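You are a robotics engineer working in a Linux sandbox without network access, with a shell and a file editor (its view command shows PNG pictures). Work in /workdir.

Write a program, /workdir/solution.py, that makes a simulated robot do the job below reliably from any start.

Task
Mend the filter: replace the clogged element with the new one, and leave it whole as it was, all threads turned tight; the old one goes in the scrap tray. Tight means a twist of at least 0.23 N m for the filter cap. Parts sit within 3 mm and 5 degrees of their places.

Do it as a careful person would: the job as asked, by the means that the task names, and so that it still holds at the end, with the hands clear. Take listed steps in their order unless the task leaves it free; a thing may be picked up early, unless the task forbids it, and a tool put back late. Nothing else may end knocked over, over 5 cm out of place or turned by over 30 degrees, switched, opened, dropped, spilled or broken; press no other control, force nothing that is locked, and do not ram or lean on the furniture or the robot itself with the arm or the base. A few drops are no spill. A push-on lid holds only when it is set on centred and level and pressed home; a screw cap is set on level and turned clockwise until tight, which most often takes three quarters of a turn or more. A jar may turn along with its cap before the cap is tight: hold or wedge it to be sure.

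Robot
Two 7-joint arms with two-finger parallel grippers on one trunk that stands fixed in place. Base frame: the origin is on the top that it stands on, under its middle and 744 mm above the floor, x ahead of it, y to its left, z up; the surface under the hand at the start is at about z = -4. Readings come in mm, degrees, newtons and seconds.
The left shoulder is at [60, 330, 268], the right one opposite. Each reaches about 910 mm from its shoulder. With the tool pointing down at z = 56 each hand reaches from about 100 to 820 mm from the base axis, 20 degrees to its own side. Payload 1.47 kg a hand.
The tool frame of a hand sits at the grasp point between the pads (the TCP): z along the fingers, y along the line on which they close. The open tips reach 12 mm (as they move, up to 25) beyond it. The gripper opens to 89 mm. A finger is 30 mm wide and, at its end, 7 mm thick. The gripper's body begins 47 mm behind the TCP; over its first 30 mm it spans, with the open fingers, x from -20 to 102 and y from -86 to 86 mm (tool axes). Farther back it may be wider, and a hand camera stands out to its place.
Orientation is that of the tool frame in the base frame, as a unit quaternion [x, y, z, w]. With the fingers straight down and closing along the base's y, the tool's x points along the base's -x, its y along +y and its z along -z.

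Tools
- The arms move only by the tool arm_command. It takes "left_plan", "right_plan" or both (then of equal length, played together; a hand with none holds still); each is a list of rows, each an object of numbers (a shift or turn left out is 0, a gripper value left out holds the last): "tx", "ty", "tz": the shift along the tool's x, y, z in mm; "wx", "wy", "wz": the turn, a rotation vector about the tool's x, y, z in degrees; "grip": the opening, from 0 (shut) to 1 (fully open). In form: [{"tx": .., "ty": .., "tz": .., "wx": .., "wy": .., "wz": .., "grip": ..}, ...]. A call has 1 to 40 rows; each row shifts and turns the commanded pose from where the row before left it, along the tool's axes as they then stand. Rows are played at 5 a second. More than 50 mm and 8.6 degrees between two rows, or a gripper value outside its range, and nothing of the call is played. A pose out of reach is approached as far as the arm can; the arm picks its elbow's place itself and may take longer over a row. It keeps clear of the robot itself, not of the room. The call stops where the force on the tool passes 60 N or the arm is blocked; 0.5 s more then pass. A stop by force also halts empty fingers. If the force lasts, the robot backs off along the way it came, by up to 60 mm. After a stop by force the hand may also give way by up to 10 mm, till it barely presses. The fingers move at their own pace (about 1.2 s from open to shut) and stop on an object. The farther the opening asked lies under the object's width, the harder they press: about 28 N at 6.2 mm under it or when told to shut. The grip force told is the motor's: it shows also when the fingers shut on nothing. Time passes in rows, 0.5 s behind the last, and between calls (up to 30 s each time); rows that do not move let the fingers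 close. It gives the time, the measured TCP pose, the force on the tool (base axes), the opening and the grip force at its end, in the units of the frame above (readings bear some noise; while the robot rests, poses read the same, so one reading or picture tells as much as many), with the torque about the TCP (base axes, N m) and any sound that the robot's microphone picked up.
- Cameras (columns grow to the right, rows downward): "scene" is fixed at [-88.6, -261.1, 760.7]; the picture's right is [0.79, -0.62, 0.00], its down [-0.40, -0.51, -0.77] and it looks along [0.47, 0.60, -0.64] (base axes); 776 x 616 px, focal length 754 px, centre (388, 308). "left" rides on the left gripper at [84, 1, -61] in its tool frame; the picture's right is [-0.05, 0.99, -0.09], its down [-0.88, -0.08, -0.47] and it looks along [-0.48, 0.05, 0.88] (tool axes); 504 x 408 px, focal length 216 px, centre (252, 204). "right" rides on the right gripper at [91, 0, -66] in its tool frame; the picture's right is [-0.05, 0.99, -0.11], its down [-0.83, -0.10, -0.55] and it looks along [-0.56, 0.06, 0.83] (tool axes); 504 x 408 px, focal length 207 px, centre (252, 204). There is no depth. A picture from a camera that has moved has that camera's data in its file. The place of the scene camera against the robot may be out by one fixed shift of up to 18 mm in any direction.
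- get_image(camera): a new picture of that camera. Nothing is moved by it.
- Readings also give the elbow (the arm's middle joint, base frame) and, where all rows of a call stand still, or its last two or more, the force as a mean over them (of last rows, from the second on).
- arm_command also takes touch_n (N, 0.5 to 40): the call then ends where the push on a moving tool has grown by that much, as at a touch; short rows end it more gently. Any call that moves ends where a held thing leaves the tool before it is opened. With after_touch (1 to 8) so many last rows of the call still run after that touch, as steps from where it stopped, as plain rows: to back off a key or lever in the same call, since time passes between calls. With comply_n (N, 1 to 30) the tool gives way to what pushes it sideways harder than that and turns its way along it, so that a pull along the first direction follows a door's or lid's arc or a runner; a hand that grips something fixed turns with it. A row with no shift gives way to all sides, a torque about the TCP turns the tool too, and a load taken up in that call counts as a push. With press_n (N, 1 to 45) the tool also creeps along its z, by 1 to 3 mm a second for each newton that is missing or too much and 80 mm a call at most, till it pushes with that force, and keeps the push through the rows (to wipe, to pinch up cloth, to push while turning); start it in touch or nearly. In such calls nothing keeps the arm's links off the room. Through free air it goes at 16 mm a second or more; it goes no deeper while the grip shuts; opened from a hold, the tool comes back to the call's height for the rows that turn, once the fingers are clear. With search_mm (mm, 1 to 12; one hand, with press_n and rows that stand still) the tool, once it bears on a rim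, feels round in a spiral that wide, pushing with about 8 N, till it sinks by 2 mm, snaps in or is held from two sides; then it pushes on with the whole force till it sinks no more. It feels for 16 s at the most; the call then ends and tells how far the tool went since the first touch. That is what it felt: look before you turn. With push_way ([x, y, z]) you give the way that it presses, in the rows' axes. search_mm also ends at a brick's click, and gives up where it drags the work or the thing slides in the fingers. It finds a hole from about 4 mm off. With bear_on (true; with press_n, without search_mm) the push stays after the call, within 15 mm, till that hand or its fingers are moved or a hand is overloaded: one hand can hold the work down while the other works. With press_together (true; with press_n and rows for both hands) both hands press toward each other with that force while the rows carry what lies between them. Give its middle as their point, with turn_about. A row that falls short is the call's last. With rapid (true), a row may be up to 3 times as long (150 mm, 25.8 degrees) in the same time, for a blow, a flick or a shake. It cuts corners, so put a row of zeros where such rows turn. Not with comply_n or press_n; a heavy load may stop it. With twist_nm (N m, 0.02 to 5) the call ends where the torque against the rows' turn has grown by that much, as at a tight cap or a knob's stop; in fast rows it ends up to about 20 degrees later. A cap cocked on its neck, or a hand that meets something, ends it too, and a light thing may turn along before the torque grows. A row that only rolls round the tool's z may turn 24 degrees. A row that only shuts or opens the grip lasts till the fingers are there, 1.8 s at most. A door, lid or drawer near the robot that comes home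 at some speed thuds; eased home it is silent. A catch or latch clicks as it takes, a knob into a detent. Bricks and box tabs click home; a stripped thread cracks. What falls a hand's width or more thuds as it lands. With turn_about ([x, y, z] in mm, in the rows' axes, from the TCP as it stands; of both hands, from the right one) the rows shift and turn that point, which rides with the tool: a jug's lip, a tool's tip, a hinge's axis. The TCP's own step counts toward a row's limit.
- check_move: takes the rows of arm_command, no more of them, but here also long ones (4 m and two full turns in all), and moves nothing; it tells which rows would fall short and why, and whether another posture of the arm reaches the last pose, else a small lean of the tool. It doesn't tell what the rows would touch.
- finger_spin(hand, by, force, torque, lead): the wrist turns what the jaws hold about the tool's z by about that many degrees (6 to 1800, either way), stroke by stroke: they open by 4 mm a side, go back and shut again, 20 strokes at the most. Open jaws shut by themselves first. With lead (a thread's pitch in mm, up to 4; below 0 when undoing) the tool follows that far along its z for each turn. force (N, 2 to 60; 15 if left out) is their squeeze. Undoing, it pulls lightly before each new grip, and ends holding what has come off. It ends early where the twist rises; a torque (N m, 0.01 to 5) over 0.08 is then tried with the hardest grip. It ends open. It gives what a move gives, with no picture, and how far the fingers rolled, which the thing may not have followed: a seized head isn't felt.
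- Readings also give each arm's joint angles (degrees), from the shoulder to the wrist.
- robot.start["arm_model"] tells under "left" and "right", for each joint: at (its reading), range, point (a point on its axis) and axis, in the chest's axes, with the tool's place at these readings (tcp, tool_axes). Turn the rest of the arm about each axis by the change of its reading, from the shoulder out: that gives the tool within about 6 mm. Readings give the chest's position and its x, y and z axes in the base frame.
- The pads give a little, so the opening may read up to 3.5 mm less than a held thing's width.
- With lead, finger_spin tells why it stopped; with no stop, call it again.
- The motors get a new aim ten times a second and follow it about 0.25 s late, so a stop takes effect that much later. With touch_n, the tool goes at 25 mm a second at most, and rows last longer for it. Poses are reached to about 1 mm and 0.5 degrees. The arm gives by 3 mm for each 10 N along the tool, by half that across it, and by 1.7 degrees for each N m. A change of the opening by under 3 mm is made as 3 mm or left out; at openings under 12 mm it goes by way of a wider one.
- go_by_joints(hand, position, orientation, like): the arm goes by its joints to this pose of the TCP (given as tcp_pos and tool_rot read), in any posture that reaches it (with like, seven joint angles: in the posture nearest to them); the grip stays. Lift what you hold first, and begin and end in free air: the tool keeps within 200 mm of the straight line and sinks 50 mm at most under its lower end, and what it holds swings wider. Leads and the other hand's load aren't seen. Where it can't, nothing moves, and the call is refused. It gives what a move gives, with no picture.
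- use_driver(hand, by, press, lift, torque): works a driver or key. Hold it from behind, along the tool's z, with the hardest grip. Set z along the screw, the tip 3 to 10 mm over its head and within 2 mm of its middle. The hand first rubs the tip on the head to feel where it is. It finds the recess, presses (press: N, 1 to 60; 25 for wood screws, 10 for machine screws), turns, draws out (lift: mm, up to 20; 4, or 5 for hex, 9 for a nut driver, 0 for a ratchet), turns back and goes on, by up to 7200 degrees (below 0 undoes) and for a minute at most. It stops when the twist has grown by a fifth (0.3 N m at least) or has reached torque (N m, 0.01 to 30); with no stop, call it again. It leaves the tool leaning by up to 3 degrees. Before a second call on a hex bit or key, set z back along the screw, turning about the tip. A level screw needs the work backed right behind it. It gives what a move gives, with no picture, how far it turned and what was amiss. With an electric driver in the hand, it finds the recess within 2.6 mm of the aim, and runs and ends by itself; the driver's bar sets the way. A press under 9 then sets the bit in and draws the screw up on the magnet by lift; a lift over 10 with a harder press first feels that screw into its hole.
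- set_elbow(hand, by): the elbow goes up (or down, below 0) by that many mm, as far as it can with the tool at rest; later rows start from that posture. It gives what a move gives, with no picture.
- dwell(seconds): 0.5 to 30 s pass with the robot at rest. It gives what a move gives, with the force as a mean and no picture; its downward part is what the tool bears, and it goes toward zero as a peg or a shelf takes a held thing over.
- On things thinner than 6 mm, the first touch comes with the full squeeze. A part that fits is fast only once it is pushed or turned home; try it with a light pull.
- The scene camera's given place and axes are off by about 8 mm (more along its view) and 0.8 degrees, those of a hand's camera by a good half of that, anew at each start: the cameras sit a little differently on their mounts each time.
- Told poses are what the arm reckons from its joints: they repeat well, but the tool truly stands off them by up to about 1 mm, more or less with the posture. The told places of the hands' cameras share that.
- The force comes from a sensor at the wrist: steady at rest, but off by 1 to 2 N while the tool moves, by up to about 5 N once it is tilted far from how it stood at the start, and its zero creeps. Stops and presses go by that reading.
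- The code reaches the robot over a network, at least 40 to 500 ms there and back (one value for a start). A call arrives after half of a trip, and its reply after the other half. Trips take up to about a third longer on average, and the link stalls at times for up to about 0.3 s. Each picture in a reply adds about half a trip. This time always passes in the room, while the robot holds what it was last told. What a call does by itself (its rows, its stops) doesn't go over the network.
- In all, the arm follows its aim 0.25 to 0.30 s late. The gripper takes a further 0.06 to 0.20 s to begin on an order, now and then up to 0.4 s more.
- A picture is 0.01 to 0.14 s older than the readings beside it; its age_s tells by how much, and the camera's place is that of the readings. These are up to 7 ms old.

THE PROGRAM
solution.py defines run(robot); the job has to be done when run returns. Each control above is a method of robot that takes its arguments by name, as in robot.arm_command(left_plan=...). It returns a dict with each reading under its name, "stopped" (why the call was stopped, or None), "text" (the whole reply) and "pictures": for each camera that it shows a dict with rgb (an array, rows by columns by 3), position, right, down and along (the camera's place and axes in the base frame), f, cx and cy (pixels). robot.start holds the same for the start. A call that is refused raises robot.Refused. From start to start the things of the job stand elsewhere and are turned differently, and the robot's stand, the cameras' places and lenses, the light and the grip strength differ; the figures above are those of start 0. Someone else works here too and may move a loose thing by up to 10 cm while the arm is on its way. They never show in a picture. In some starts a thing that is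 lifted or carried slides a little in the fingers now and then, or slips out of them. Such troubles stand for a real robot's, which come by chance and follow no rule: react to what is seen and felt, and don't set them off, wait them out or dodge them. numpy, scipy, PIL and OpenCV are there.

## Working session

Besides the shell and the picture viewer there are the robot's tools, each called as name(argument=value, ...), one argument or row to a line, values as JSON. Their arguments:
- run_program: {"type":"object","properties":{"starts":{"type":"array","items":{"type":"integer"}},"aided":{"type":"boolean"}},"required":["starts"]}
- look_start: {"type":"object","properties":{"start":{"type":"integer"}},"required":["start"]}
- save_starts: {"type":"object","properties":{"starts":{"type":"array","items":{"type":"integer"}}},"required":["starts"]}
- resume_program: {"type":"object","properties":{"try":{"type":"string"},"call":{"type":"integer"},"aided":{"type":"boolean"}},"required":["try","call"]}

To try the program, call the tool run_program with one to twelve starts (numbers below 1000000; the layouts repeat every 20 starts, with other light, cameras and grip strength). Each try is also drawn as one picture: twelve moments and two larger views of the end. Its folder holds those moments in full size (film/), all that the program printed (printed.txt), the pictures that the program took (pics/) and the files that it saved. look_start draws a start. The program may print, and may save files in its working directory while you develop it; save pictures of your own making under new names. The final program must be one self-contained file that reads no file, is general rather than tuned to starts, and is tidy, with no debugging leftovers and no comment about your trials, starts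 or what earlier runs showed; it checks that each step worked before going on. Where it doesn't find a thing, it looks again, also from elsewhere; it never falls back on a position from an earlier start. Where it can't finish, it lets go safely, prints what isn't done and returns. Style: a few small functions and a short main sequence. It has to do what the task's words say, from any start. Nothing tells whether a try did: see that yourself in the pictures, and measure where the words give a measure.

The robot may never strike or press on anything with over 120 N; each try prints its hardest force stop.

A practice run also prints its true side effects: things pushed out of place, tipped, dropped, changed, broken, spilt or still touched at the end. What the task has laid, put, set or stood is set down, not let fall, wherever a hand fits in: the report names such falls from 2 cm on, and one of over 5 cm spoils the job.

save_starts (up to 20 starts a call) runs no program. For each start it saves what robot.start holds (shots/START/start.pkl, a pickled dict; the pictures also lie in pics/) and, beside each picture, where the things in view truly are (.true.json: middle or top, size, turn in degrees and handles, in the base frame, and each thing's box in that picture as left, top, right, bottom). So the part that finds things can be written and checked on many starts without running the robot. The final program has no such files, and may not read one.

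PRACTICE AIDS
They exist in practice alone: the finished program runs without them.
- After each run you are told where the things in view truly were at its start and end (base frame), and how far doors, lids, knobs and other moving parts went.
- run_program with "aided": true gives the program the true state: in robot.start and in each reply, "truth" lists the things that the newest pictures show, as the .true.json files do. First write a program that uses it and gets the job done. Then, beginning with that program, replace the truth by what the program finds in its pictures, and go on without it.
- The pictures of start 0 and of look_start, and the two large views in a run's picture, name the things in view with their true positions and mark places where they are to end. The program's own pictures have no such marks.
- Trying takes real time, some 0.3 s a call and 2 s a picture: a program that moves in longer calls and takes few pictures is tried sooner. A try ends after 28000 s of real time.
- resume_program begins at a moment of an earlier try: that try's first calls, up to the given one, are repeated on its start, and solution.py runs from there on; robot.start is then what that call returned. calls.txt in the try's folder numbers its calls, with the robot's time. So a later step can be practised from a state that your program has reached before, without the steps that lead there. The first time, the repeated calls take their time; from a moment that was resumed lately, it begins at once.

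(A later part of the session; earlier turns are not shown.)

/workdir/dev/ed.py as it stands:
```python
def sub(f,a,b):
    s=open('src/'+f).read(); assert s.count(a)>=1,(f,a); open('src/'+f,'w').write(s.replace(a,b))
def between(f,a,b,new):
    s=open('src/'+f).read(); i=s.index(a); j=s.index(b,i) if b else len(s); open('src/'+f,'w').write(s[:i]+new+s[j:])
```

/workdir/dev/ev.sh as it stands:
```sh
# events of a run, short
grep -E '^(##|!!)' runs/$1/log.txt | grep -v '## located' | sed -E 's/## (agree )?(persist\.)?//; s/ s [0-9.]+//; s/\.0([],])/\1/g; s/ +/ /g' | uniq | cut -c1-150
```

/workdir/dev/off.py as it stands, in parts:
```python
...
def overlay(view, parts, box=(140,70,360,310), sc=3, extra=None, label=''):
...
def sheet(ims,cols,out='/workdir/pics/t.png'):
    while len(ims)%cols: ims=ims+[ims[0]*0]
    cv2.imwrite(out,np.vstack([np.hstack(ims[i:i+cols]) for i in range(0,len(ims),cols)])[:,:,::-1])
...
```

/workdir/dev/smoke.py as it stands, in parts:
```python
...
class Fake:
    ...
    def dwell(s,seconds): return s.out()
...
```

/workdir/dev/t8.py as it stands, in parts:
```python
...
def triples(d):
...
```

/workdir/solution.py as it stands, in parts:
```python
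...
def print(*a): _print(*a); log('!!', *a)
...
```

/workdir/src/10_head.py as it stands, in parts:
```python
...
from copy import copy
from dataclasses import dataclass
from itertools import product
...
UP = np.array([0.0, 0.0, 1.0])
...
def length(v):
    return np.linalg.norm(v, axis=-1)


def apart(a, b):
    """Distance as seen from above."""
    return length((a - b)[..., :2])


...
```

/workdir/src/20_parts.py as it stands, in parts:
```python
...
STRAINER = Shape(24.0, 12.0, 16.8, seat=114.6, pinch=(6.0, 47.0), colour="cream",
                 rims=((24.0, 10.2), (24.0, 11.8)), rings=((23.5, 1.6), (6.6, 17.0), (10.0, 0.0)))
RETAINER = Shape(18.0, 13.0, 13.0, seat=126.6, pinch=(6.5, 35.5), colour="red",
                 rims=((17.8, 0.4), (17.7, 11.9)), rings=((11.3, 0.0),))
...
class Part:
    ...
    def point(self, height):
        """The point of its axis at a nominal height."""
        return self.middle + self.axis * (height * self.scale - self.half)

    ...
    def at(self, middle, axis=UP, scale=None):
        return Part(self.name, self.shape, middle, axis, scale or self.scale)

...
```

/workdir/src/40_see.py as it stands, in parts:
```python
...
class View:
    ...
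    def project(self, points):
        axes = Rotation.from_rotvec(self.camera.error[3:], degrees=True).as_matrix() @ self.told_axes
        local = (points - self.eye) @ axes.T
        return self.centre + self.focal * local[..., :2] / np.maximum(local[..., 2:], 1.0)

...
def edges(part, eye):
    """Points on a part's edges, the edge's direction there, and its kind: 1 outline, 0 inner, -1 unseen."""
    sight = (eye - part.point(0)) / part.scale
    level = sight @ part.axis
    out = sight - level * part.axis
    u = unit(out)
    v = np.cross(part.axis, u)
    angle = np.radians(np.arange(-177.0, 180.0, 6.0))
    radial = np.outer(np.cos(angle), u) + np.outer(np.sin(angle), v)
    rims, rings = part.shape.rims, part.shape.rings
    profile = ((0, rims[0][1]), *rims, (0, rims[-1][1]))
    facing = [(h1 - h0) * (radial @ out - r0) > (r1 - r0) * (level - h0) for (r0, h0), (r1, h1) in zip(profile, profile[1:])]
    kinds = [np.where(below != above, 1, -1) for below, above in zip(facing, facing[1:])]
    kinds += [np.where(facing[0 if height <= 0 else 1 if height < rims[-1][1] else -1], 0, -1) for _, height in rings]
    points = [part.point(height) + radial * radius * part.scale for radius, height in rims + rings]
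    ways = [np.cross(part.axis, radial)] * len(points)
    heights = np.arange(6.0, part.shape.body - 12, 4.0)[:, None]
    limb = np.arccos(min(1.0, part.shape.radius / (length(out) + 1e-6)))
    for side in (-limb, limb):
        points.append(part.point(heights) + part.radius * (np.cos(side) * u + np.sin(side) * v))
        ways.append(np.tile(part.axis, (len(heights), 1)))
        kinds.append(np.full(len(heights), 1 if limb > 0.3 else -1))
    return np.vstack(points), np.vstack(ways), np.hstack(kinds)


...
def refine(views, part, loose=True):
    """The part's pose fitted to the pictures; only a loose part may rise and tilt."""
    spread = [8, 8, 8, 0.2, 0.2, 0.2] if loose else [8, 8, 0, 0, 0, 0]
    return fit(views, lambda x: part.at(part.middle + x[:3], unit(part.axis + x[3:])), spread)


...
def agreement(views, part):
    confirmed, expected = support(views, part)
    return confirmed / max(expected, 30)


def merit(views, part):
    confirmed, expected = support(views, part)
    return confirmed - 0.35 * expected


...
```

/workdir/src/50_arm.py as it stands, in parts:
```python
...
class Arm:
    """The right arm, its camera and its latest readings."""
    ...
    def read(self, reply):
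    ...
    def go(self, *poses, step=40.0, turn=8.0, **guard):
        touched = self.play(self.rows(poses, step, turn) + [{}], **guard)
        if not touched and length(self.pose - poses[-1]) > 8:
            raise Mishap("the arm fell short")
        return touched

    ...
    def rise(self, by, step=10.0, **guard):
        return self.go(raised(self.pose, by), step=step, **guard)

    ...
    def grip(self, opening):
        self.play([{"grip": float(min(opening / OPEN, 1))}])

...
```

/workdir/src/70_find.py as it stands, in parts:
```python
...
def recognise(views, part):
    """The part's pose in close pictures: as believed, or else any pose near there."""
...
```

run_program(
  starts=[0,2,3,5,6,7,10,11,13,16,18,19],
  aided=true,
)

```text
start 0: the program ran to its end; ended at 1172 s after 698 calls; force stops 0; side effects: diesel clogged was dropped, not set down; picture: runs/019_start0/film.png
truly, at the start (base frame, mm): new element middle [270.0, 303.0, 32.0], turned -62.0 degrees; filter cap middle [290.0, 160.0, 103.0], turned 177.0 degrees; diesel scrap top [379.0, 22.0, 0.0], turned -79.0 degrees; scrap tray middle [379.0, 22.0, 8.0], turned -79.0 degrees; leaflet middle [578.0, 256.0, 121.0], turned -94.0 degrees
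truly, at the end (base frame, mm): new element middle [291.0, 160.0, 72.0], turned 169.0 degrees; filter cap middle [290.0, 160.0, 101.0], turned -140.0 degrees; clogged element middle [380.0, 25.0, 36.0], turned -97.0 degrees; diesel scrap top [380.0, 23.0, 0.0], turned -79.0 degrees; scrap tray middle [380.0, 23.0, 8.0], turned -79.0 degrees
Trying again: injected slip of the cap
Trying again: injected slip of the clogged element
Trying again: injected slip of the new element
Trying again: injected slip of the new element
The filter is mended.

start 2: the program ran to its end; ended at 759 s after 475 calls; force stops 0; side effects: diesel retainer on the floor; picture: runs/019_start2/film.png
truly, at the start (base frame, mm): new element middle [248.0, 217.0, 35.0], turned -62.0 degrees; filter cap middle [240.0, 88.0, 114.0], turned 160.0 degrees; diesel scrap top [170.0, -172.0, -2.0], turned -129.0 degrees; leaflet middle [549.0, -45.0, 122.0], turned -79.0 degrees
truly, at the end (base frame, mm): new element middle [248.0, 217.0, 35.0], turned -62.0 degrees; strainer middle [241.0, 88.0, 123.0], turned -91.0 degrees; filter cap middle [360.0, -49.0, 46.0], turned -42.0 degrees; clogged element middle [241.0, 88.0, 79.0], turned -91.0 degrees; diesel scrap top [170.0, -172.0, -2.0], turned -129.0 degrees; leaflet middle [549.0, -45.0, 122.0], turned -79.0 degrees
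Trying again: injected slip of the retainer
Trying again: the retainer isn't to be found
Trying again: the hand met something on its way to the retainer
Trying again: the hand met something on its way to the retainer
Trying again: the retainer isn't to be found
CRASH RuntimeError('dev abort')

start 3: the program ran to its end; ended at 1648 s after 916 calls; force stops 0; side effects: diesel strainer is still touched; picture: runs/019_start3/film.png
truly, at the start (base frame, mm): new element middle [204.0, 47.0, 33.0], turned 153.0 degrees; filter cap middle [318.0, -91.0, 113.0], turned -129.0 degrees; diesel scrap top [164.0, -174.0, -5.0], turned -53.0 degrees; leaflet middle [545.0, -92.0, 120.0], turned -107.0 degrees
truly, at the end (base frame, mm): new element middle [319.0, -91.0, 77.0], turned 153.0 degrees; strainer middle [319.0, -90.0, 127.0], turned -47.0 degrees; retainer middle [140.0, 190.0, -2.0], turned 84.0 degrees; filter cap middle [414.0, 139.0, 44.0], turned 1.0 degrees; clogged element middle [165.0, -174.0, 36.0], turned -130.0 degrees; diesel scrap top [164.0, -173.0, -5.0], turned -53.0 degrees; scrap tray middle [164.0, -173.0, 3.0], turned -53.0 degrees; leaflet middle [545.0, -92.0, 120.0], turned -107.0 degrees
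Trying again: injected slip of the retainer
Trying again: the new element slid in the fingers
Trying again: the new element didn't go home
Trying again: injected slip of the new element
Trying again: something is in the way of the new element
Trying again: the new element slid in the fingers
Trying again: the new element slid in the fingers
Trying again: injected slip of the new element
Trying again: injected slip of the strainer
Trying again: the strainer didn't go home
Trying again: the strainer didn't go home
Trying again: the strainer didn't go home
Trying again: the strainer didn't go home
Trying again: the strainer didn't go home
CRASH RuntimeError('dev abort')

start 5: the program ran to its end; ended at 462 s after 503 calls; force stops 0; side effects: none; picture: runs/019_start5/film.png
truly, at the start (base frame, mm): new element middle [352.0, 145.0, 32.0], turned -95.0 degrees; filter cap middle [311.0, 35.0, 102.0], turned -81.0 degrees; diesel scrap top [257.0, -143.0, -1.0], turned -96.0 degrees; scrap tray middle [257.0, -143.0, 8.0], turned -96.0 degrees; leaflet middle [612.0, 63.0, 119.0], turned -68.0 degrees
truly, at the end (base frame, mm): new element middle [352.0, 145.0, 32.0], turned -95.0 degrees; strainer middle [311.0, 35.0, 113.0], turned -81.0 degrees; retainer middle [311.0, 35.0, 123.0], turned -81.0 degrees; filter cap middle [111.0, -20.0, 33.0], turned -163.0 degrees; clogged element middle [311.0, 35.0, 73.0], turned -81.0 degrees; diesel scrap top [257.0, -143.0, -1.0], turned -96.0 degrees; scrap tray middle [257.0, -143.0, 8.0], turned -96.0 degrees; leaflet middle [612.0, 63.0, 119.0], turned -68.0 degrees
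Trying again: injected slip of the cap
Trying again: the hand met something on its way to the cap
Trying again: there is no pose in reach
Trying again: there is no pose in reach
Trying again: there is no pose in reach
Trying again: there is no pose in reach
Trying again: there is no pose in reach
Trying again: there is no pose in reach
Trying again: there is no pose in reach
Trying again: there is no pose in reach
Trying again: there is no pose in reach
CRASH RuntimeError('dev abort')

start 6: the program ran to its end; ended at 917 s after 551 calls; force stops 0; side effects: none; picture: runs/019_start6/film.png
truly, at the start (base frame, mm): new element middle [233.0, 207.0, 38.0], turned 95.0 degrees; filter cap middle [178.0, 78.0, 112.0], turned -75.0 degrees; diesel scrap top [151.0, -142.0, 2.0], turned -101.0 degrees; leaflet middle [439.0, 210.0, 134.0], turned -76.0 degrees
truly, at the end (base frame, mm): new element middle [178.0, 79.0, 81.0], turned 81.0 degrees; filter cap middle [178.0, 78.0, 112.0], turned 98.0 degrees; clogged element middle [150.0, -145.0, 41.0], turned -55.0 degrees; diesel scrap top [151.0, -142.0, 2.0], turned -101.0 degrees; leaflet middle [439.0, 210.0, 134.0], turned -76.0 degrees; scrap tray middle [151.0, -142.0, 10.0], turned -101.0 degrees
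Trying again: injected slip of the cap
Trying again: injected slip of the cap
Trying again: injected slip of the strainer
Trying again: injected slip of the cap
Trying again: the cap slid in the fingers
The filter is mended.

start 7: the program ran to its end; ended at 1627 s after 852 calls; force stops 0; side effects: diesel strainer is still touched; picture: runs/019_start7/film.png
truly, at the start (base frame, mm): new element middle [291.0, 237.0, 36.0], turned -55.0 degrees; filter cap middle [293.0, 33.0, 113.0], turned -93.0 degrees; diesel scrap top [175.0, -171.0, 0.0], turned -69.0 degrees; leaflet middle [506.0, 109.0, 132.0], turned -91.0 degrees; scrap tray middle [175.0, -171.0, 8.0], turned -69.0 degrees
truly, at the end (base frame, mm): new element middle [293.0, 34.0, 80.0], turned -51.0 degrees; strainer middle [338.0, 290.0, 157.0], turned 155.0 degrees; filter cap middle [138.0, 81.0, 47.0], turned -67.0 degrees; diesel scrap top [167.0, -180.0, 0.0], turned -65.0 degrees; leaflet middle [508.0, 110.0, 132.0], turned -91.0 degrees
Trying again: injected slip of the clogged element
Trying again: the hand met something on its way to the clogged element
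Trying again: the hand met something on its way to the clogged element
Trying again: injected slip of the clogged element
Trying again: injected slip of the clogged element
Trying again: injected slip of the strainer
Trying again: the strainer slid in the fingers
Trying again: stopped in row 1 (right hand): the held thing left the tool; the commanded pose is now the measured one
Trying again: the strainer didn't go home
Trying again: the strainer slid in the fingers
Trying again: the strainer isn't between the fingers
Trying again: stopped in row 19 (right hand): the arm was blocked (forearm on something outside); the commanded pose is now the measured one
Trying again: the strainer slid in the fingers
Trying again: the strainer slid in the fingers
CRASH RuntimeError('dev abort')

start 10: the program ran to its end; ended at 1660 s after 810 calls; force stops 0; side effects: diesel strainer is still touched; diesel clogged was dropped, not set down; picture: runs/019_start10/film.png
truly, at the start (base frame, mm): new element middle [348.0, 116.0, 33.0], turned 95.0 degrees; filter cap middle [274.0, 22.0, 108.0], turned -88.0 degrees; diesel scrap top [255.0, -221.0, -2.0], turned -71.0 degrees; leaflet middle [582.0, -54.0, 137.0], turned -93.0 degrees; scrap tray middle [255.0, -221.0, 7.0], turned -71.0 degrees
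truly, at the end (base frame, mm): new element middle [274.0, 22.0, 76.0], turned 121.0 degrees; strainer middle [274.0, 21.0, 124.0], turned -167.0 degrees; retainer middle [200.0, 151.0, 0.0], turned -57.0 degrees; filter cap middle [458.0, -529.0, 44.0], turned -102.0 degrees; clogged element middle [255.0, -225.0, 37.0], turned -20.0 degrees; diesel scrap top [244.0, -223.0, -2.0], turned -71.0 degrees; scrap tray middle [244.0, -223.0, 7.0], turned -71.0 degrees; leaflet middle [582.0, -54.0, 137.0], turned -93.0 degrees
Trying again: injected slip of the cap
Trying again: the cap slid in the fingers
Trying again: the cap slid in the fingers
Trying again: injected slip of the clogged element
Trying again: the clogged element isn't between the fingers
Trying again: injected slip of the clogged element
Trying again: injected slip of the strainer
Trying again: the strainer didn't go home
Trying again: the strainer slid in the fingers
Trying again: the strainer didn't go home
Trying again: the strainer slid in the fingers
Trying again: the strainer slid in the fingers
Trying again: the strainer didn't go home
Trying again: the strainer didn't go home
CRASH RuntimeError('dev abort')

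start 11: the program ran to its end; ended at 1585 s after 775 calls; force stops 0; side effects: diesel strainer is still touched; picture: runs/019_start11/film.png
truly, at the start (base frame, mm): new element middle [418.0, -11.0, 33.0], turned 7.0 degrees; filter cap middle [535.0, 25.0, 107.0], turned 111.0 degrees; diesel scrap top [798.0, -21.0, -1.0], turned -35.0 degrees
truly, at the end (base frame, mm): new element middle [534.0, 25.0, 75.0], turned 57.0 degrees; strainer middle [534.0, 25.0, 122.0], turned 22.0 degrees; retainer middle [560.0, -130.0, 2.0], turned 19.0 degrees; filter cap middle [680.0, -209.0, 44.0], turned 66.0 degrees; clogged element middle [798.0, -20.0, 37.0], turned -74.0 degrees; diesel scrap top [798.0, -21.0, -1.0], turned -35.0 degrees; leaflet middle [631.0, 284.0, 129.0], turned 5.0 degrees; scrap tray middle [798.0, -21.0, 7.0], turned -35.0 degrees
Trying again: injected slip of the cap
Trying again: the cap slid in the fingers
Trying again: injected slip of the strainer
Trying again: the strainer didn't go home
Trying again: the strainer slid in the fingers
Trying again: the strainer slid in the fingers
Trying again: the strainer didn't go home
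Trying again: the strainer didn't go home
Trying again: the strainer didn't go home
Trying again: injected slip of the strainer
Trying again: the strainer didn't go home
Trying again: the strainer didn't go home
Trying again: injected slip of the strainer
Trying again: the strainer didn't go home
CRASH RuntimeError('dev abort')

start 13: the program ran to its end; ended at 1336 s after 774 calls; force stops 0; side effects: none; picture: runs/019_start13/film.png
truly, at the start (base frame, mm): new element middle [178.0, 124.0, 38.0], turned 15.0 degrees; filter cap middle [243.0, 20.0, 113.0], turned 31.0 degrees; diesel scrap top [118.0, -168.0, 3.0], turned -94.0 degrees; leaflet middle [523.0, 116.0, 130.0], turned -107.0 degrees
truly, at the end (base frame, mm): new element middle [243.0, 21.0, 80.0], turned 33.0 degrees; filter cap middle [243.0, 20.0, 112.0], turned 165.0 degrees; clogged element middle [115.0, -170.0, 42.0], turned -95.0 degrees; diesel scrap top [118.0, -167.0, 3.0], turned -94.0 degrees; leaflet middle [523.0, 116.0, 130.0], turned -107.0 degrees; scrap tray middle [118.0, -167.0, 12.0], turned -94.0 degrees
Trying again: injected slip of the new element
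Trying again: the new element isn't between the fingers
Trying again: injected slip of the new element
Trying again: injected slip of the new element
Trying again: injected slip of the new element
The filter is mended.

start 16: the program ran to its end; ended at 480 s after 281 calls; force stops 0; side effects: diesel lid on the floor; picture: runs/019_start16/film.png
truly, at the start (base frame, mm): new element middle [215.0, 207.0, 30.0], turned 122.0 degrees; filter cap middle [286.0, 90.0, 101.0], turned -99.0 degrees; diesel scrap top [247.0, -99.0, -2.0], turned -34.0 degrees; leaflet middle [517.0, 30.0, 123.0], turned -71.0 degrees; scrap tray middle [247.0, -99.0, 6.0], turned -34.0 degrees
truly, at the end (base frame, mm): new element middle [215.0, 207.0, 30.0], turned 122.0 degrees; strainer middle [286.0, 90.0, 109.0], turned -75.0 degrees; retainer middle [286.0, 90.0, 118.0], turned -75.0 degrees; filter cap middle [-587.0, 175.0, -700.0], turned -65.0 degrees; clogged element middle [286.0, 90.0, 69.0], turned -75.0 degrees; diesel scrap top [247.0, -99.0, -2.0], turned -34.0 degrees; leaflet middle [517.0, 30.0, 123.0], turned -71.0 degrees
Trying again: injected slip of the cap
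Trying again: the cap isn't to be found
Trying again: the cap isn't to be found
CRASH RuntimeError('dev abort')

start 18: the program ran to its end; ended at 479 s after 287 calls; force stops 0; side effects: diesel lid on the floor; picture: runs/019_start18/film.png
truly, at the start (base frame, mm): new element middle [326.0, 181.0, 31.0], turned 92.0 degrees; filter cap middle [305.0, 7.0, 100.0], turned 86.0 degrees; diesel scrap top [164.0, -145.0, 0.0], turned -96.0 degrees; leaflet middle [536.0, -101.0, 131.0], turned -105.0 degrees; scrap tray middle [164.0, -145.0, 8.0], turned -96.0 degrees
truly, at the end (base frame, mm): new element middle [326.0, 181.0, 31.0], turned 92.0 degrees; strainer middle [306.0, 6.0, 109.0], turned -93.0 degrees; retainer middle [306.0, 6.0, 118.0], turned -93.0 degrees; filter cap middle [1226.0, -91.0, -708.0], turned -107.0 degrees; clogged element middle [306.0, 6.0, 70.0], turned -93.0 degrees; diesel scrap top [164.0, -145.0, 0.0], turned -96.0 degrees; leaflet middle [536.0, -101.0, 131.0], turned -105.0 degrees
Trying again: injected slip of the cap
Trying again: the cap isn't to be found
Trying again: the cap isn't to be found
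CRASH RuntimeError('dev abort')

start 19: the program ran to its end; ended at 458 s after 291 calls; force stops 0; side effects: none; picture: runs/019_start19/film.png
truly, at the start (base frame, mm): new element middle [326.0, 162.0, 36.0], turned -47.0 degrees; filter cap middle [320.0, 36.0, 111.0], turned -105.0 degrees; diesel scrap top [226.0, -161.0, 1.0], turned -81.0 degrees; scrap tray middle [226.0, -161.0, 10.0], turned -81.0 degrees
truly, at the end (base frame, mm): new element middle [326.0, 162.0, 36.0], turned -47.0 degrees; strainer middle [320.0, 36.0, 122.0], turned -102.0 degrees; retainer middle [321.0, 37.0, 132.0], turned -103.0 degrees; filter cap middle [179.0, 115.0, 47.0], turned 143.0 degrees; clogged element middle [320.0, 36.0, 79.0], turned -102.0 degrees; diesel scrap top [226.0, -161.0, 1.0], turned -81.0 degrees; scrap tray middle [226.0, -161.0, 10.0], turned -81.0 degrees
Trying again: injected slip of the cap
Trying again: the cap isn't between the fingers
Trying again: the cap isn't between the fingers
Trying again: the cap isn't between the fingers
Trying again: the cap isn't between the fingers
Trying again: the cap isn't between the fingers
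Trying again: the cap isn't between the fingers
Trying again: the cap isn't between the fingers
Trying again: the cap isn't between the fingers
Trying again: the cap isn't between the fingers
Trying again: the cap isn't between the fingers
CRASH RuntimeError('dev abort')
```

```bash
cd /workdir; for s in 0 10 7; do echo == $s; bash dev/ev.sh 019_start$s | sed -n '/scrap.locate/,/install.locate new/p' | head -20 | sed 's/clogged element //' ; done
```

```text
== 0
scrap.locate.locate foot [290.45 159.21 35.9 ] tilt 0.3 A 0.83 | true ([290, 159], [35, 108], 0)
!! INJECT slip [380.4 24.8 177.8]
!! Trying again: injected slip of the clogged element
scrap.locate.locate foot [387.61 54.97 0.32] tilt 0.4 A 0.87 | true ([387, 56], [0, 72], 0)
lower 0.58 [ 0.91 -0.16 0.58]
scrap.locate.locate foot [380.77 24.66 1.01] tilt 0.3 A 0.84 | true ([380, 25], [0, 72], 0)
install.locate.locate new element foot [270.29 303.57 -3.55] tilt 0.1 A 0.95 | true ([270, 303], [-4, 68], 0)
!! INJECT slip new element [269.6 300.5 179.4]
!! Trying again: injected slip of the new element
install.locate.locate new element foot [234.61 314.07 -3.76] tilt 0.3 A 0.96 | true ([234, 314], [-4, 68], 0)
scrap.locate.locate foot [380.61 24.49 0.72] tilt 0.1 A 0.85 | true ([380, 25], [0, 72], 0)
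install.locate.locate new element foot [234.52 314.06 -3.62] tilt 0.2 A 0.95 | true ([234, 314], [-4, 68], 0)
!! INJECT slip new element [285.9 181.2 178.6]
!! Trying again: injected slip of the new element
install.locate.locate new element foot [257.98 155.16 26.56] tilt 81.0 A 0.50 | true ([-53, 195], [-11, 53], 90)
install.locate.locate new element foot [-45.15 159.89 21.47] tilt 90.3 A 0.80 | true ([-53, 195], [-11, 53], 90)
scrap.locate.locate foot [380.63 25.03 0.48] tilt 0.2 A 0.83 | true ([380, 25], [0, 72], 0)
install.locate.locate new element foot [-44.91 159.81 20.83] tilt 89.9 A 0.83 | true ([-53, 195], [-11, 53], 90)
lower -0.03 [ 0.02 0.61 -0.03]
install.locate.locate new element foot [ 505.14 -180.15 20.53] tilt 89.4 A 0.81 | true ([523, -211], [-9, 52], 90)
== 10
scrap.locate.locate foot [273.83 21.63 37.5 ] tilt 0.2 A 0.88 | true ([274, 22], [37, 115], 0)
!! INJECT slip [ 259.9 -199. 180. ]
!! Trying again: injected slip of the clogged element
scrap.locate.locate foot [ 265.49 -174. 27.43] tilt 91.1 A 0.72 | true ([276, -211], [-5, 56], 90)
lower 1.58 [0.46 0.18 1.58]
scrap.locate.locate foot [ 376.38 -395.64 21.29] tilt 89.6 A 0.85 | true ([355, -428], [-13, 55], 90)
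lower 0.19 [-0.05 -0. 0.19]
scrap.locate.locate foot [ 620.4 -428.54 -5.38] tilt 0.1 A 0.94 | true ([620, -429], [-6, 72], 0)
!! Trying again: the isn't between the fingers
scrap.locate.locate foot [ 609.84 -350.36 63.96] tilt 138.4 A 0.18 | true ([647, -510], [-6, 72], 0)
scrap.locate.locate foot [ 647.31 -509.36 -5.29] tilt 0.1 A 0.95 | true ([647, -510], [-6, 72], 0)
!! INJECT slip [ 647.3 -509.3 173.1]
!! Trying again: injected slip of the clogged element
scrap.locate.locate foot [ 631.2 -522.04 -4.71] tilt 0.0 A 0.90 | true ([631, -522], [-6, 72], 0)
lower 0.1 [-0.06 0.08 0.1 ]
scrap.locate.locate foot [ 255.11 -224.95 -0.63] tilt 0.1 A 0.84 | true ([255, -225], [-2, 77], 0)
install.locate.locate new element foot [347.78 115.67 -5.35] tilt 0.0 A 0.91 | true ([348, 116], [-6, 72], 0)
lower -0.32 [-0.03 0.24 -0.32]
install.locate.locate new element foot [273.88 23.16 37.63] tilt 0.1 A 0.92 | true ([274, 23], [37, 115], 0)
install.locate.locate strainer foot [340.76 210.14 -5.69] tilt 0.3 A 0.89 | true ([341, 210], [-6, 11], 0)
== 7
scrap.locate.locate foot [292.94 32.8 40.26] tilt 0.7 A 0.83 | true ([293, 33], [40, 121], 0)
!! INJECT slip [238.6 -52.2 182.9]
!! Trying again: injected slip of the clogged element
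scrap.locate.locate foot [ 225.36 -111.03 -8.25] tilt 76.9 A 0.26 | true ([423, -207], [-17, 63], 90)
scrap.locate.locate foot [ 447.25 -175.44 22.01] tilt 90.0 A 0.80 | true ([423, -207], [-17, 63], 90)
!! Trying again: the hand met something on its way to the clogged element
scrap.locate.locate foot [ 447.36 -175.45 22.66] tilt 89.9 A 0.84 | true ([423, -207], [-17, 63], 90)
!! Trying again: the hand met something on its way to the clogged element
scrap.locate.locate foot [ 447.36 -175.29 22.67] tilt 89.7 A 0.83 | true ([423, -207], [-17, 63], 90)
lower -0.62 [ 0.3 0.19 -0.62]
scrap.locate.locate foot [ 586.98 -252.59 22.04] tilt 89.4 A 0.88 | true ([580, -292], [-17, 63], 90)
lower 4.48 [ 0.74 -0.83 4.48]
scrap.locate.locate foot [ 640.9 -410.27 -4.2 ] tilt 0.1 A 0.96 | true ([641, -410], [-4, 77], 0)
!! INJECT slip [ 641.4 -409.1 174.9]
!! Trying again: injected slip of the clogged element
scrap.locate.locate foot [ 631.5 -410.27 -4.07] tilt 0.1 A 0.96 | true ([632, -410], [-4, 77], 0)
!! INJECT slip [ 632.6 -407.2 183.2]
!! Trying again: injected slip of the clogged element
scrap.locate.locate foot [ 615.06 -414.78 -4.1 ] tilt 0.1 A 0.97 | true ([616, -415], [-4, 77], 0)
lower 0.1 [0.59 0.24 0.1 ]
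```

```bash
cd /workdir && sed -n '200,216p' runs/018_start19/calls.txt | cut -c1-120; cat src/10_head.py src/20_parts.py src/50_arm.py > solution.py; cat >> solution.py <<'EOF'
def run(robot):
    a = Arm.__new__(Arm); a.robot = robot; a.hold = None; a.shoulder = np.array([60, -330, 268.])
    a.read(robot.dwell(seconds=2)); print(a.pose)
    a.grip(66); a.go(np.r_[a.pos, 96, 0]); a.go(np.array([189, -164.5, 150, 96, 0.])); a.go(np.array([189, -164.5, 44, 96, 0.]), step=5, touch_n=5); a.grip(0); print(a.pose, a.opening)
    a.rise(60); a.go(np.array([224, -162, 104, 96, 0.])); a.rise(-70, step=3, touch_n=6); print(a.pose); a.grip(66); a.rise(100); robot.dwell(seconds=3)
EOF
```

```text
200 314.2 s check_move
201 318.1 s arm_command
202 319.4 s arm_command
203 320.7 s arm_command
204 322.9 s arm_command
205 324.9 s arm_command
206 325.1 s check_move
207 328.0 s arm_command
208 329.6 s arm_command
209 330.5 s arm_command
210 331.7 s arm_command
211 331.9 s check_move
212 335.8 s arm_command
213 337.6 s arm_command
214 337.8 s get_image
215 338.0 s check_move
216 342.0 s arm_command
```

resume_program(
  try="018_start19",
  call=210,
  aided=true,
)

```text
start 19: the program ran to its end; ended at 363 s after 12 calls; force stops 0; side effects: none; picture: runs/020_start19/film.png
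truly, at the start (base frame, mm): new element middle [326.0, 162.0, 36.0], turned -47.0 degrees; filter cap middle [320.0, 36.0, 111.0], turned -105.0 degrees; diesel scrap top [226.0, -161.0, 1.0], turned -81.0 degrees; scrap tray middle [226.0, -161.0, 10.0], turned -81.0 degrees
truly, at the end (base frame, mm): new element middle [326.0, 162.0, 36.0], turned -47.0 degrees; filter cap middle [441.0, 170.0, 47.0], turned -106.0 degrees; clogged element middle [226.0, -162.0, 29.0], turned 6.0 degrees; diesel scrap top [223.0, -162.0, 1.0], turned -79.0 degrees; scrap tray middle [223.0, -162.0, 10.0], turned -79.0 degrees
[ 2.70500000e+02 -7.11000000e+01  1.83000000e+02  4.93903365e+01
  4.78511390e-02]
[ 188.8        -164.4          45.5          95.83813917    0.        ] 53.9
[ 224.3        -161.9          45.3          95.83813917    0.        ]
```

```bash
cd /workdir && for s in 3 10 11 7; do echo == $s; bash dev/ev.sh 019_start$s | sed -n '/INJECT slip strainer/,$p' | grep -v 'new element' | head -9 | sed 's/strainer //; s/locate.locate/locate/' ; done; sed -i 's/## agree \\S+locate (.\*) foot/## agree \\S*locate (.*) foot/' dev/t8.py; cat > dev/t15.py <<'EOF'
import sys; A=sys.argv; __name__='x'
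exec(open('/workdir/dev/t8.py').read())
ims=[]
for r in A[2:]:
  k=0
  for n,b,part,o,views in triples('/workdir/runs/'+r):
    if not part.name.startswith(A[1]) or o['tilt']<100 or o['A']<.55: continue
    fs=[refine(views,part.at(part.middle,s*UP)) for s in (1,-1)]; print(r,n,[(f.point(0)[2].round(1),round(merit(views,f)),round(agreement(views,f),2)) for f in fs],b.top)
    for v in views:
        u=np.clip(v.project(part.middle).astype(int),40,[460,360]); ims.append(overlay(v,[fs[1]] if v is views[2] else [],(u[0]-36,u[1]-32,u[0]+36,u[1]+32),5))
    break
sheet(ims,3)
EOF
python dev/t15.py str 019_start3 019_start10 019_start11
```

```text
== 3
!! INJECT slip [260.5 170.7 134.4]
!! Trying again: injected slip of the strainer
install.locate foot [273.81 175.37 -3.1 ] tilt 0.7 A 0.75 | true ([274, 175], [-8, 10], 180)
install.locate foot [273.98 175.35 -3.06] tilt 1.2 A 0.74 | true ([274, 175], [-8, 10], 180)
lower 11.73 [ 0.96 0.57 11.73]
!! Trying again: the didn't go home
lower 4.1 [-0.37 0.89 4.1 ]
install.locate foot [199.75 110.72 -2.66] tilt 0.3 A 0.74 | true ([200, 111], [-9, 10], 180)
install.locate foot [199.78 110.77 -2.71] tilt 1.2 A 0.73 | true ([200, 111], [-9, 10], 180)
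== 10
!! INJECT slip [281.9 45.5 169.8]
!! Trying again: injected slip of the strainer
install.locate foot [274.16 22.69 102.29] tilt 5.2 A 0.42 | true ([436, -111], [-6, 11], 180)
install.locate foot [ 436.48 -110.43 -0.28] tilt 0.9 A 0.82 | true ([436, -111], [-6, 11], 180)
install.locate foot [ 436.19 -110.69 -0.28] tilt 0.7 A 0.81 | true ([436, -111], [-6, 11], 180)
lower 11.23 [ 0.04 0.54 11.23]
install.locate foot [278.22 21.94 120.55] tilt 0.2 A 0.76 | true ([278, 22], [115, 133], 180)
lower 10.05 [ 0.52 0.61 10.05]
install.locate foot [273.93 23.73 120.55] tilt 0.4 A 0.76 | true ([274, 24], [115, 133], 180)
== 11
!! INJECT slip [579.2 -24.9 154.6]
!! Trying again: injected slip of the strainer
install.locate foot [559.51 -19.19 -16.83] tilt 110.3 A 0.53 | true ([639, -90], [124, 142], 0)
install.locate foot [477.48 69.82 11.66] tilt 95.9 A 0.30 | true ([639, -90], [124, 142], 0)
install.locate foot [627.51 -94.19 0.29] tilt 0.2 A 0.76 | true ([639, -90], [124, 142], 0)
install.locate foot [627.35 -94.2 0.32] tilt 0.3 A 0.74 | true ([639, -90], [124, 142], 0)
install.check_hold foot [531.63 22.23 118.5 ] tilt 14.7 A 0.65 | true ([534, 24], [128, 145], 180)
install.check_hold foot [534.79 24.22 132.56] tilt 0.3 A 0.59 | true ([534, 24], [128, 145], 180)
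lower 10.64 [ 0.09 -0.3 10.64]
== 7
!! INJECT slip [348.1 -58.7 341.5]
!! Trying again: injected slip of the strainer
install.locate foot [376.33 -57.31 0.82] tilt 1.4 A 0.78 | true ([377, -57], [-4, 13], 180)
install.locate foot [376.43 -57.29 0.81] tilt 0.8 A 0.81 | true ([377, -57], [-4, 13], 180)
install.check_hold foot [298.78 30.61 311.75] tilt 19.4 A 0.86 | true ([295, 32], [311, 329], 180)
install.check_hold foot [293.51 33.35 314.83] tilt 0.3 A 0.29 | true ([295, 32], [311, 329], 180)
!! Trying again: the slid in the fingers
lower 4.42 [0.38 0.01 4.42]
install.locate foot [294.02 226.49 1.35] tilt 0.8 A 0.73 | true ([300, 230], [-14, 28], 159)
019_start3 631 [(np.float64(-3.1), 123, np.float64(0.75)), (np.float64(19.9), 84, np.float64(0.62))] -8.658639865002145
019_start10 515 [(np.float64(-0.3), 137, np.float64(0.81)), (np.float64(19.0), 84, np.float64(0.63))] -6.058639865002146
019_start11 453 [(np.float64(0.1), 125, np.float64(0.76)), (np.float64(21.6), 91, np.float64(0.65))] -5.058639865002146
```

View /workdir/pics/t.png

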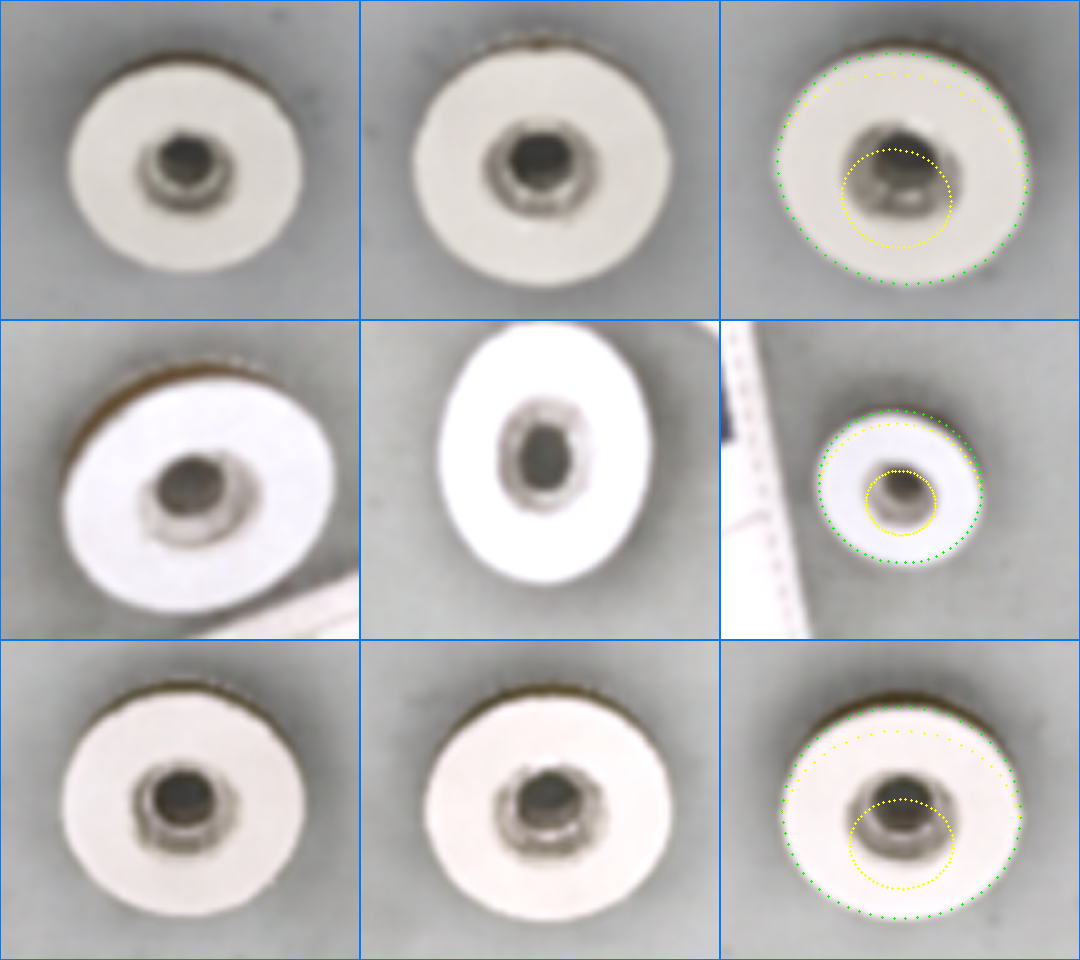

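```bash
cd /workdir && python - <<'EOF'
exec(open('dev/ed.py').read())
sub('10_head.py','from dataclasses import dataclass','from dataclasses import dataclass, replace')
sub('20_parts.py','''rings=((23.5, 1.6), (6.6, 17.0), (10.0, 0.0)))
''','''rings=((23.5, 1.6), (6.6, 17.0)))
STRAINER_FROM_BELOW = replace(STRAINER, rims=((24.0, 0.2), (24.0, 1.8)), rings=((23.5, 10.4), (9.8, 0.0)))
''')
sub('40_see.py','''    rims, rings = part.shape.rims, part.shape.rings
''','''    shape = STRAINER_FROM_BELOW if part.shape is STRAINER and level < STRAINER.body / 2 else part.shape
    rims, rings = shape.rims, shape.rings
''')
sub('40_see.py','facing[0 if height <= 0 else 1 if height < rims[-1][1] else -1]','facing[0 if height <= 0 else 1 if height < shape.body else -1]')
EOF
cat > dev/t16.py <<'EOF'
# flip margins
import sys; A=sys.argv; __name__='x'
exec(open('/workdir/dev/t8.py').read())
for d in sorted(glob.glob('/workdir/runs/'+A[2]+'*')):
  out=[]
  for n,b,part,o,views in triples(d):
    if A[1] not in part.name or o['A']<.6 or len(out)>7: continue
    if A[1]=='element' and o['seen_tilt']<20: continue
    if length(part.middle-o['foot'])>45 or A[1]!='element' and apart(part.middle,o['foot'])>8: part.middle=o['foot']+UP*6*np.cos(np.radians(o['seen_tilt']))
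    f=recognise(views,part); g=refine(views,f.at(f.middle,-f.axis))
    out.append('%d:%d/%d %.2f %.2f'%(n,o['tilt'],f.tilt,agreement(views,f),agreement(views,g)))
  if out: print(d[-11:],' | '.join(out))
EOF
python dev/t16.py strainer 019 > /tmp/a.txt & python dev/t16.py element 019 > /tmp/b.txt; wait; cat /tmp/a.txt /tmp/b.txt
```

```text
/019_start0 238:0/0 0.85 0.75 | 266:0/1 0.88 0.73 | 534:0/0 0.91 0.74 | 559:0/0 0.85 0.74
019_start10 237:0/0 0.89 0.81 | 264:0/0 0.89 0.75 | 484:0/0 0.89 0.75 | 515:180/179 0.82 0.82 | 534:180/179 0.83 0.81 | 564:180/179 0.81 0.76 | 594:180/179 0.83 0.76 | 636:180/179 0.79 0.73
019_start11 225:0/0 0.91 0.82 | 251:0/0 0.91 0.77 | 331:0/0 0.89 0.76 | 384:0/179 0.81 0.76 | 404:0/179 0.79 0.74 | 453:180/179 0.81 0.76 | 471:180/179 0.81 0.75 | 510:180/179 0.78 0.74
019_start13 151:0/0 0.91 0.79 | 177:0/0 0.92 0.77 | 624:0/0 0.90 0.78 | 649:0/0 0.92 0.82
/019_start3 213:0/0 0.86 0.75 | 241:0/0 0.89 0.76 | 610:0/0 0.89 0.75 | 631:180/179 0.79 0.75 | 651:180/179 0.81 0.74 | 691:180/179 0.81 0.74 | 712:180/179 0.81 0.73 | 752:180/179 0.80 0.74
/019_start6 193:0/0 0.87 0.79 | 225:0/0 0.86 0.74 | 308:0/0 0.87 0.75 | 333:0/0 0.88 0.78
/019_start7 162:0/0 0.93 0.78 | 193:0/0 0.91 0.77 | 453:0/0 0.93 0.73 | 475:180/178 0.83 0.79 | 497:180/179 0.86 0.81 | 533:159/179 0.83 0.73 | 556:159/179 0.88 0.79 | 577:180/179 0.83 0.79
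/019_start0 408:90/90 0.80 0.74 | 431:90/89 0.83 0.70 | 470:90/89 0.81 0.77
019_start10 296:90/91 0.72 0.66 | 323:90/89 0.85 0.81
019_start13 390:90/90 0.80 0.75 | 412:90/89 0.79 0.71 | 444:90/88 0.78 0.78 | 504:90/89 0.80 0.77 | 523:90/90 0.77 0.77 | 557:90/87 0.74 0.70
/019_start3 287:0/0 0.92 0.84 | 320:90/90 0.78 0.76 | 341:90/89 0.78 0.77 | 519:90/91 0.60 0.56 | 541:90/89 0.80 0.77
/019_start7 236:90/89 0.80 0.73 | 256:90/89 0.84 0.79 | 274:90/89 0.83 0.78 | 304:90/89 0.88 0.84
```

```bash
cd /workdir && cat > dev/t17.py <<'EOF'
import sys; A=sys.argv; __name__='x'
exec(open('/workdir/dev/t8.py').read())
ims=[]; C=[]
for r,ns in (('0',(408,431,470)),('10',(296,323)),('13',(390,412,444,504,523,557)),('3',(320,341,519,541)),('7',(236,256,304))):
  for n,b,part,o,views in triples('/workdir/runs/019_start'+r):
    if n not in ns: continue
    f=recognise(views,part); C.append((r,n,f.middle,f.axis))
    if (r,n) in (('13',444),('13',523),('3',341),('0',470)):
      for v in views:
        u=np.clip(v.project(f.middle).astype(int),70,[430,330]); ims.append(overlay(v,[f],(u[0]-70,u[1]-48,u[0]+70,u[1]+48),3))
pickle.dump(C,open('/workdir/dev/lying.pkl','wb'))
sheet(ims,3)
EOF
python dev/t17.py; for s in 13 3; do bash dev/ev.sh 019_start$s | sed -n '/INJECT slip new/,/locate strainer/p' | grep -v clogged | sed 's/new element //; s/install.locate.locate//' | awk '/tilt/{print $0; next}{print}' | cut -c1-110 | head -22; done
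```

```text
!! INJECT slip [179.1 123. 177.1]
!! Trying again: injected slip of the new element
 foot [192.44 133.16 -0.35] tilt 0.1 A 0.90 | true ([191, 133], [-1, 77], 0)
 foot [192.37 133.08 -0.43] tilt 0.0 A 0.92 | true ([191, 133], [-1, 77], 0)
!! Trying again: the isn't between the fingers
 foot [193.45 191.9 32.74] tilt 43.7 A 0.28 | true ([185, 206], [-1, 77], 0)
 foot [186.59 206.58 -0.32] tilt 0.1 A 0.92 | true ([185, 206], [-1, 77], 0)
 foot [186.41 206.42 -0.6 ] tilt 0.1 A 0.93 | true ([185, 206], [-1, 77], 0)
!! INJECT slip [214.9 112.4 184.5]
!! Trying again: injected slip of the new element
 foot [195.84 169.11 -0.22] tilt 1.2 A 0.83 | true ([194, 170], [-1, 77], 0)
 foot [194.79 170.43 -0.49] tilt 0.1 A 0.92 | true ([194, 170], [-1, 77], 0)
!! INJECT slip [243.5 20.6 185.2]
!! Trying again: injected slip of the new element
 foot [258.79 0.47 21.26] tilt 25.0 A 0.52 | true ([-45, 168], [-4, 57], 90)
 foot [-53.56 131.65 26.59] tilt 90.2 A 0.79 | true ([-45, 168], [-4, 57], 90)
 foot [-53.63 131.69 26.08] tilt 89.4 A 0.79 | true ([-45, 168], [-4, 57], 90)
lower 1.91 [0.53 0.24 1.91]
 foot [ 548.62 -345.45 27.17] tilt 90.9 A 0.81 | true ([556, -307], [-8, 60], 90)
lower 0.49 [1.19 0.7 0.49]
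 foot [ 540.8 -187.81 -0.2 ] tilt 0.2 A 0.93 | true ([540, -187], [-1, 77], 0)
!! INJECT slip [242.8 20.6 386. ]
!! INJECT slip [317.8 -91.5 133.7]
!! Trying again: injected slip of the new element
install.set_aside.check_hold foot [202.04 33.86 103.11] tilt 6.6 A 0.48 | true ([201, 30], [82, 165], 180)
install.set_aside.check_hold foot [200.13 30.03 111.91] tilt 0.2 A 0.34 | true ([201, 30], [82, 165], 180)
lower 29.5 [-0.41 0.19 29.5 ]
!! Trying again: something is in the way of the new element
install.set_aside.check_hold foot [178.2 92.51 104.97] tilt 3.8 A 0.60 | true ([180, 90], [82, 165], 179)
install.set_aside.check_hold foot [179.65 90.41 112.29] tilt 0.1 A 0.42 | true ([180, 90], [82, 165], 179)
!! Trying again: the slid in the fingers
install.set_aside.check_hold foot [183. 84.22 102.04] tilt 7.4 A 0.48 | true ([181, 88], [89, 176], 175)
install.set_aside.check_hold foot [180.22 89.42 113. ] tilt 0.1 A 0.42 | true ([181, 88], [89, 176], 175)
lower 22.37 [ 0.39 -0.04 22.37]
 foot [182.76 85.52 -2.27] tilt 0.1 A 0.73 | true ([183, 85], [-8, 74], 180)
 foot [182.8 85.35 -2.12] tilt 0.2 A 0.76 | true ([183, 85], [-8, 74], 180)
install.check_hold foot [318.7 -95.76 111.84] tilt 9.1 A 0.70 | true ([317, -91], [105, 187], 180)
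install.check_hold foot [317.23 -91.46 111.8 ] tilt 0.1 A 0.41 | true ([317, -91], [105, 187], 180)
!! Trying again: the slid in the fingers
install.set_aside.check_hold foot [342.73 234.01 128.88] tilt 1.4 A 0.70 | true ([341, 229], [115, 207], 171)
install.set_aside.check_hold foot [340.96 229.44 126.14] tilt 0.1 A 0.61 | true ([341, 229], [115, 207], 171)
lower 6.75 [0.27 0.43 6.75]
 foot [341.8 235.27 -2.4 ] tilt 0.3 A 0.72 | true ([342, 235], [-8, 74], 180)
 foot [341.93 235.35 -2.39] tilt 0.1 A 0.74 | true ([342, 235], [-8, 74], 180)
```

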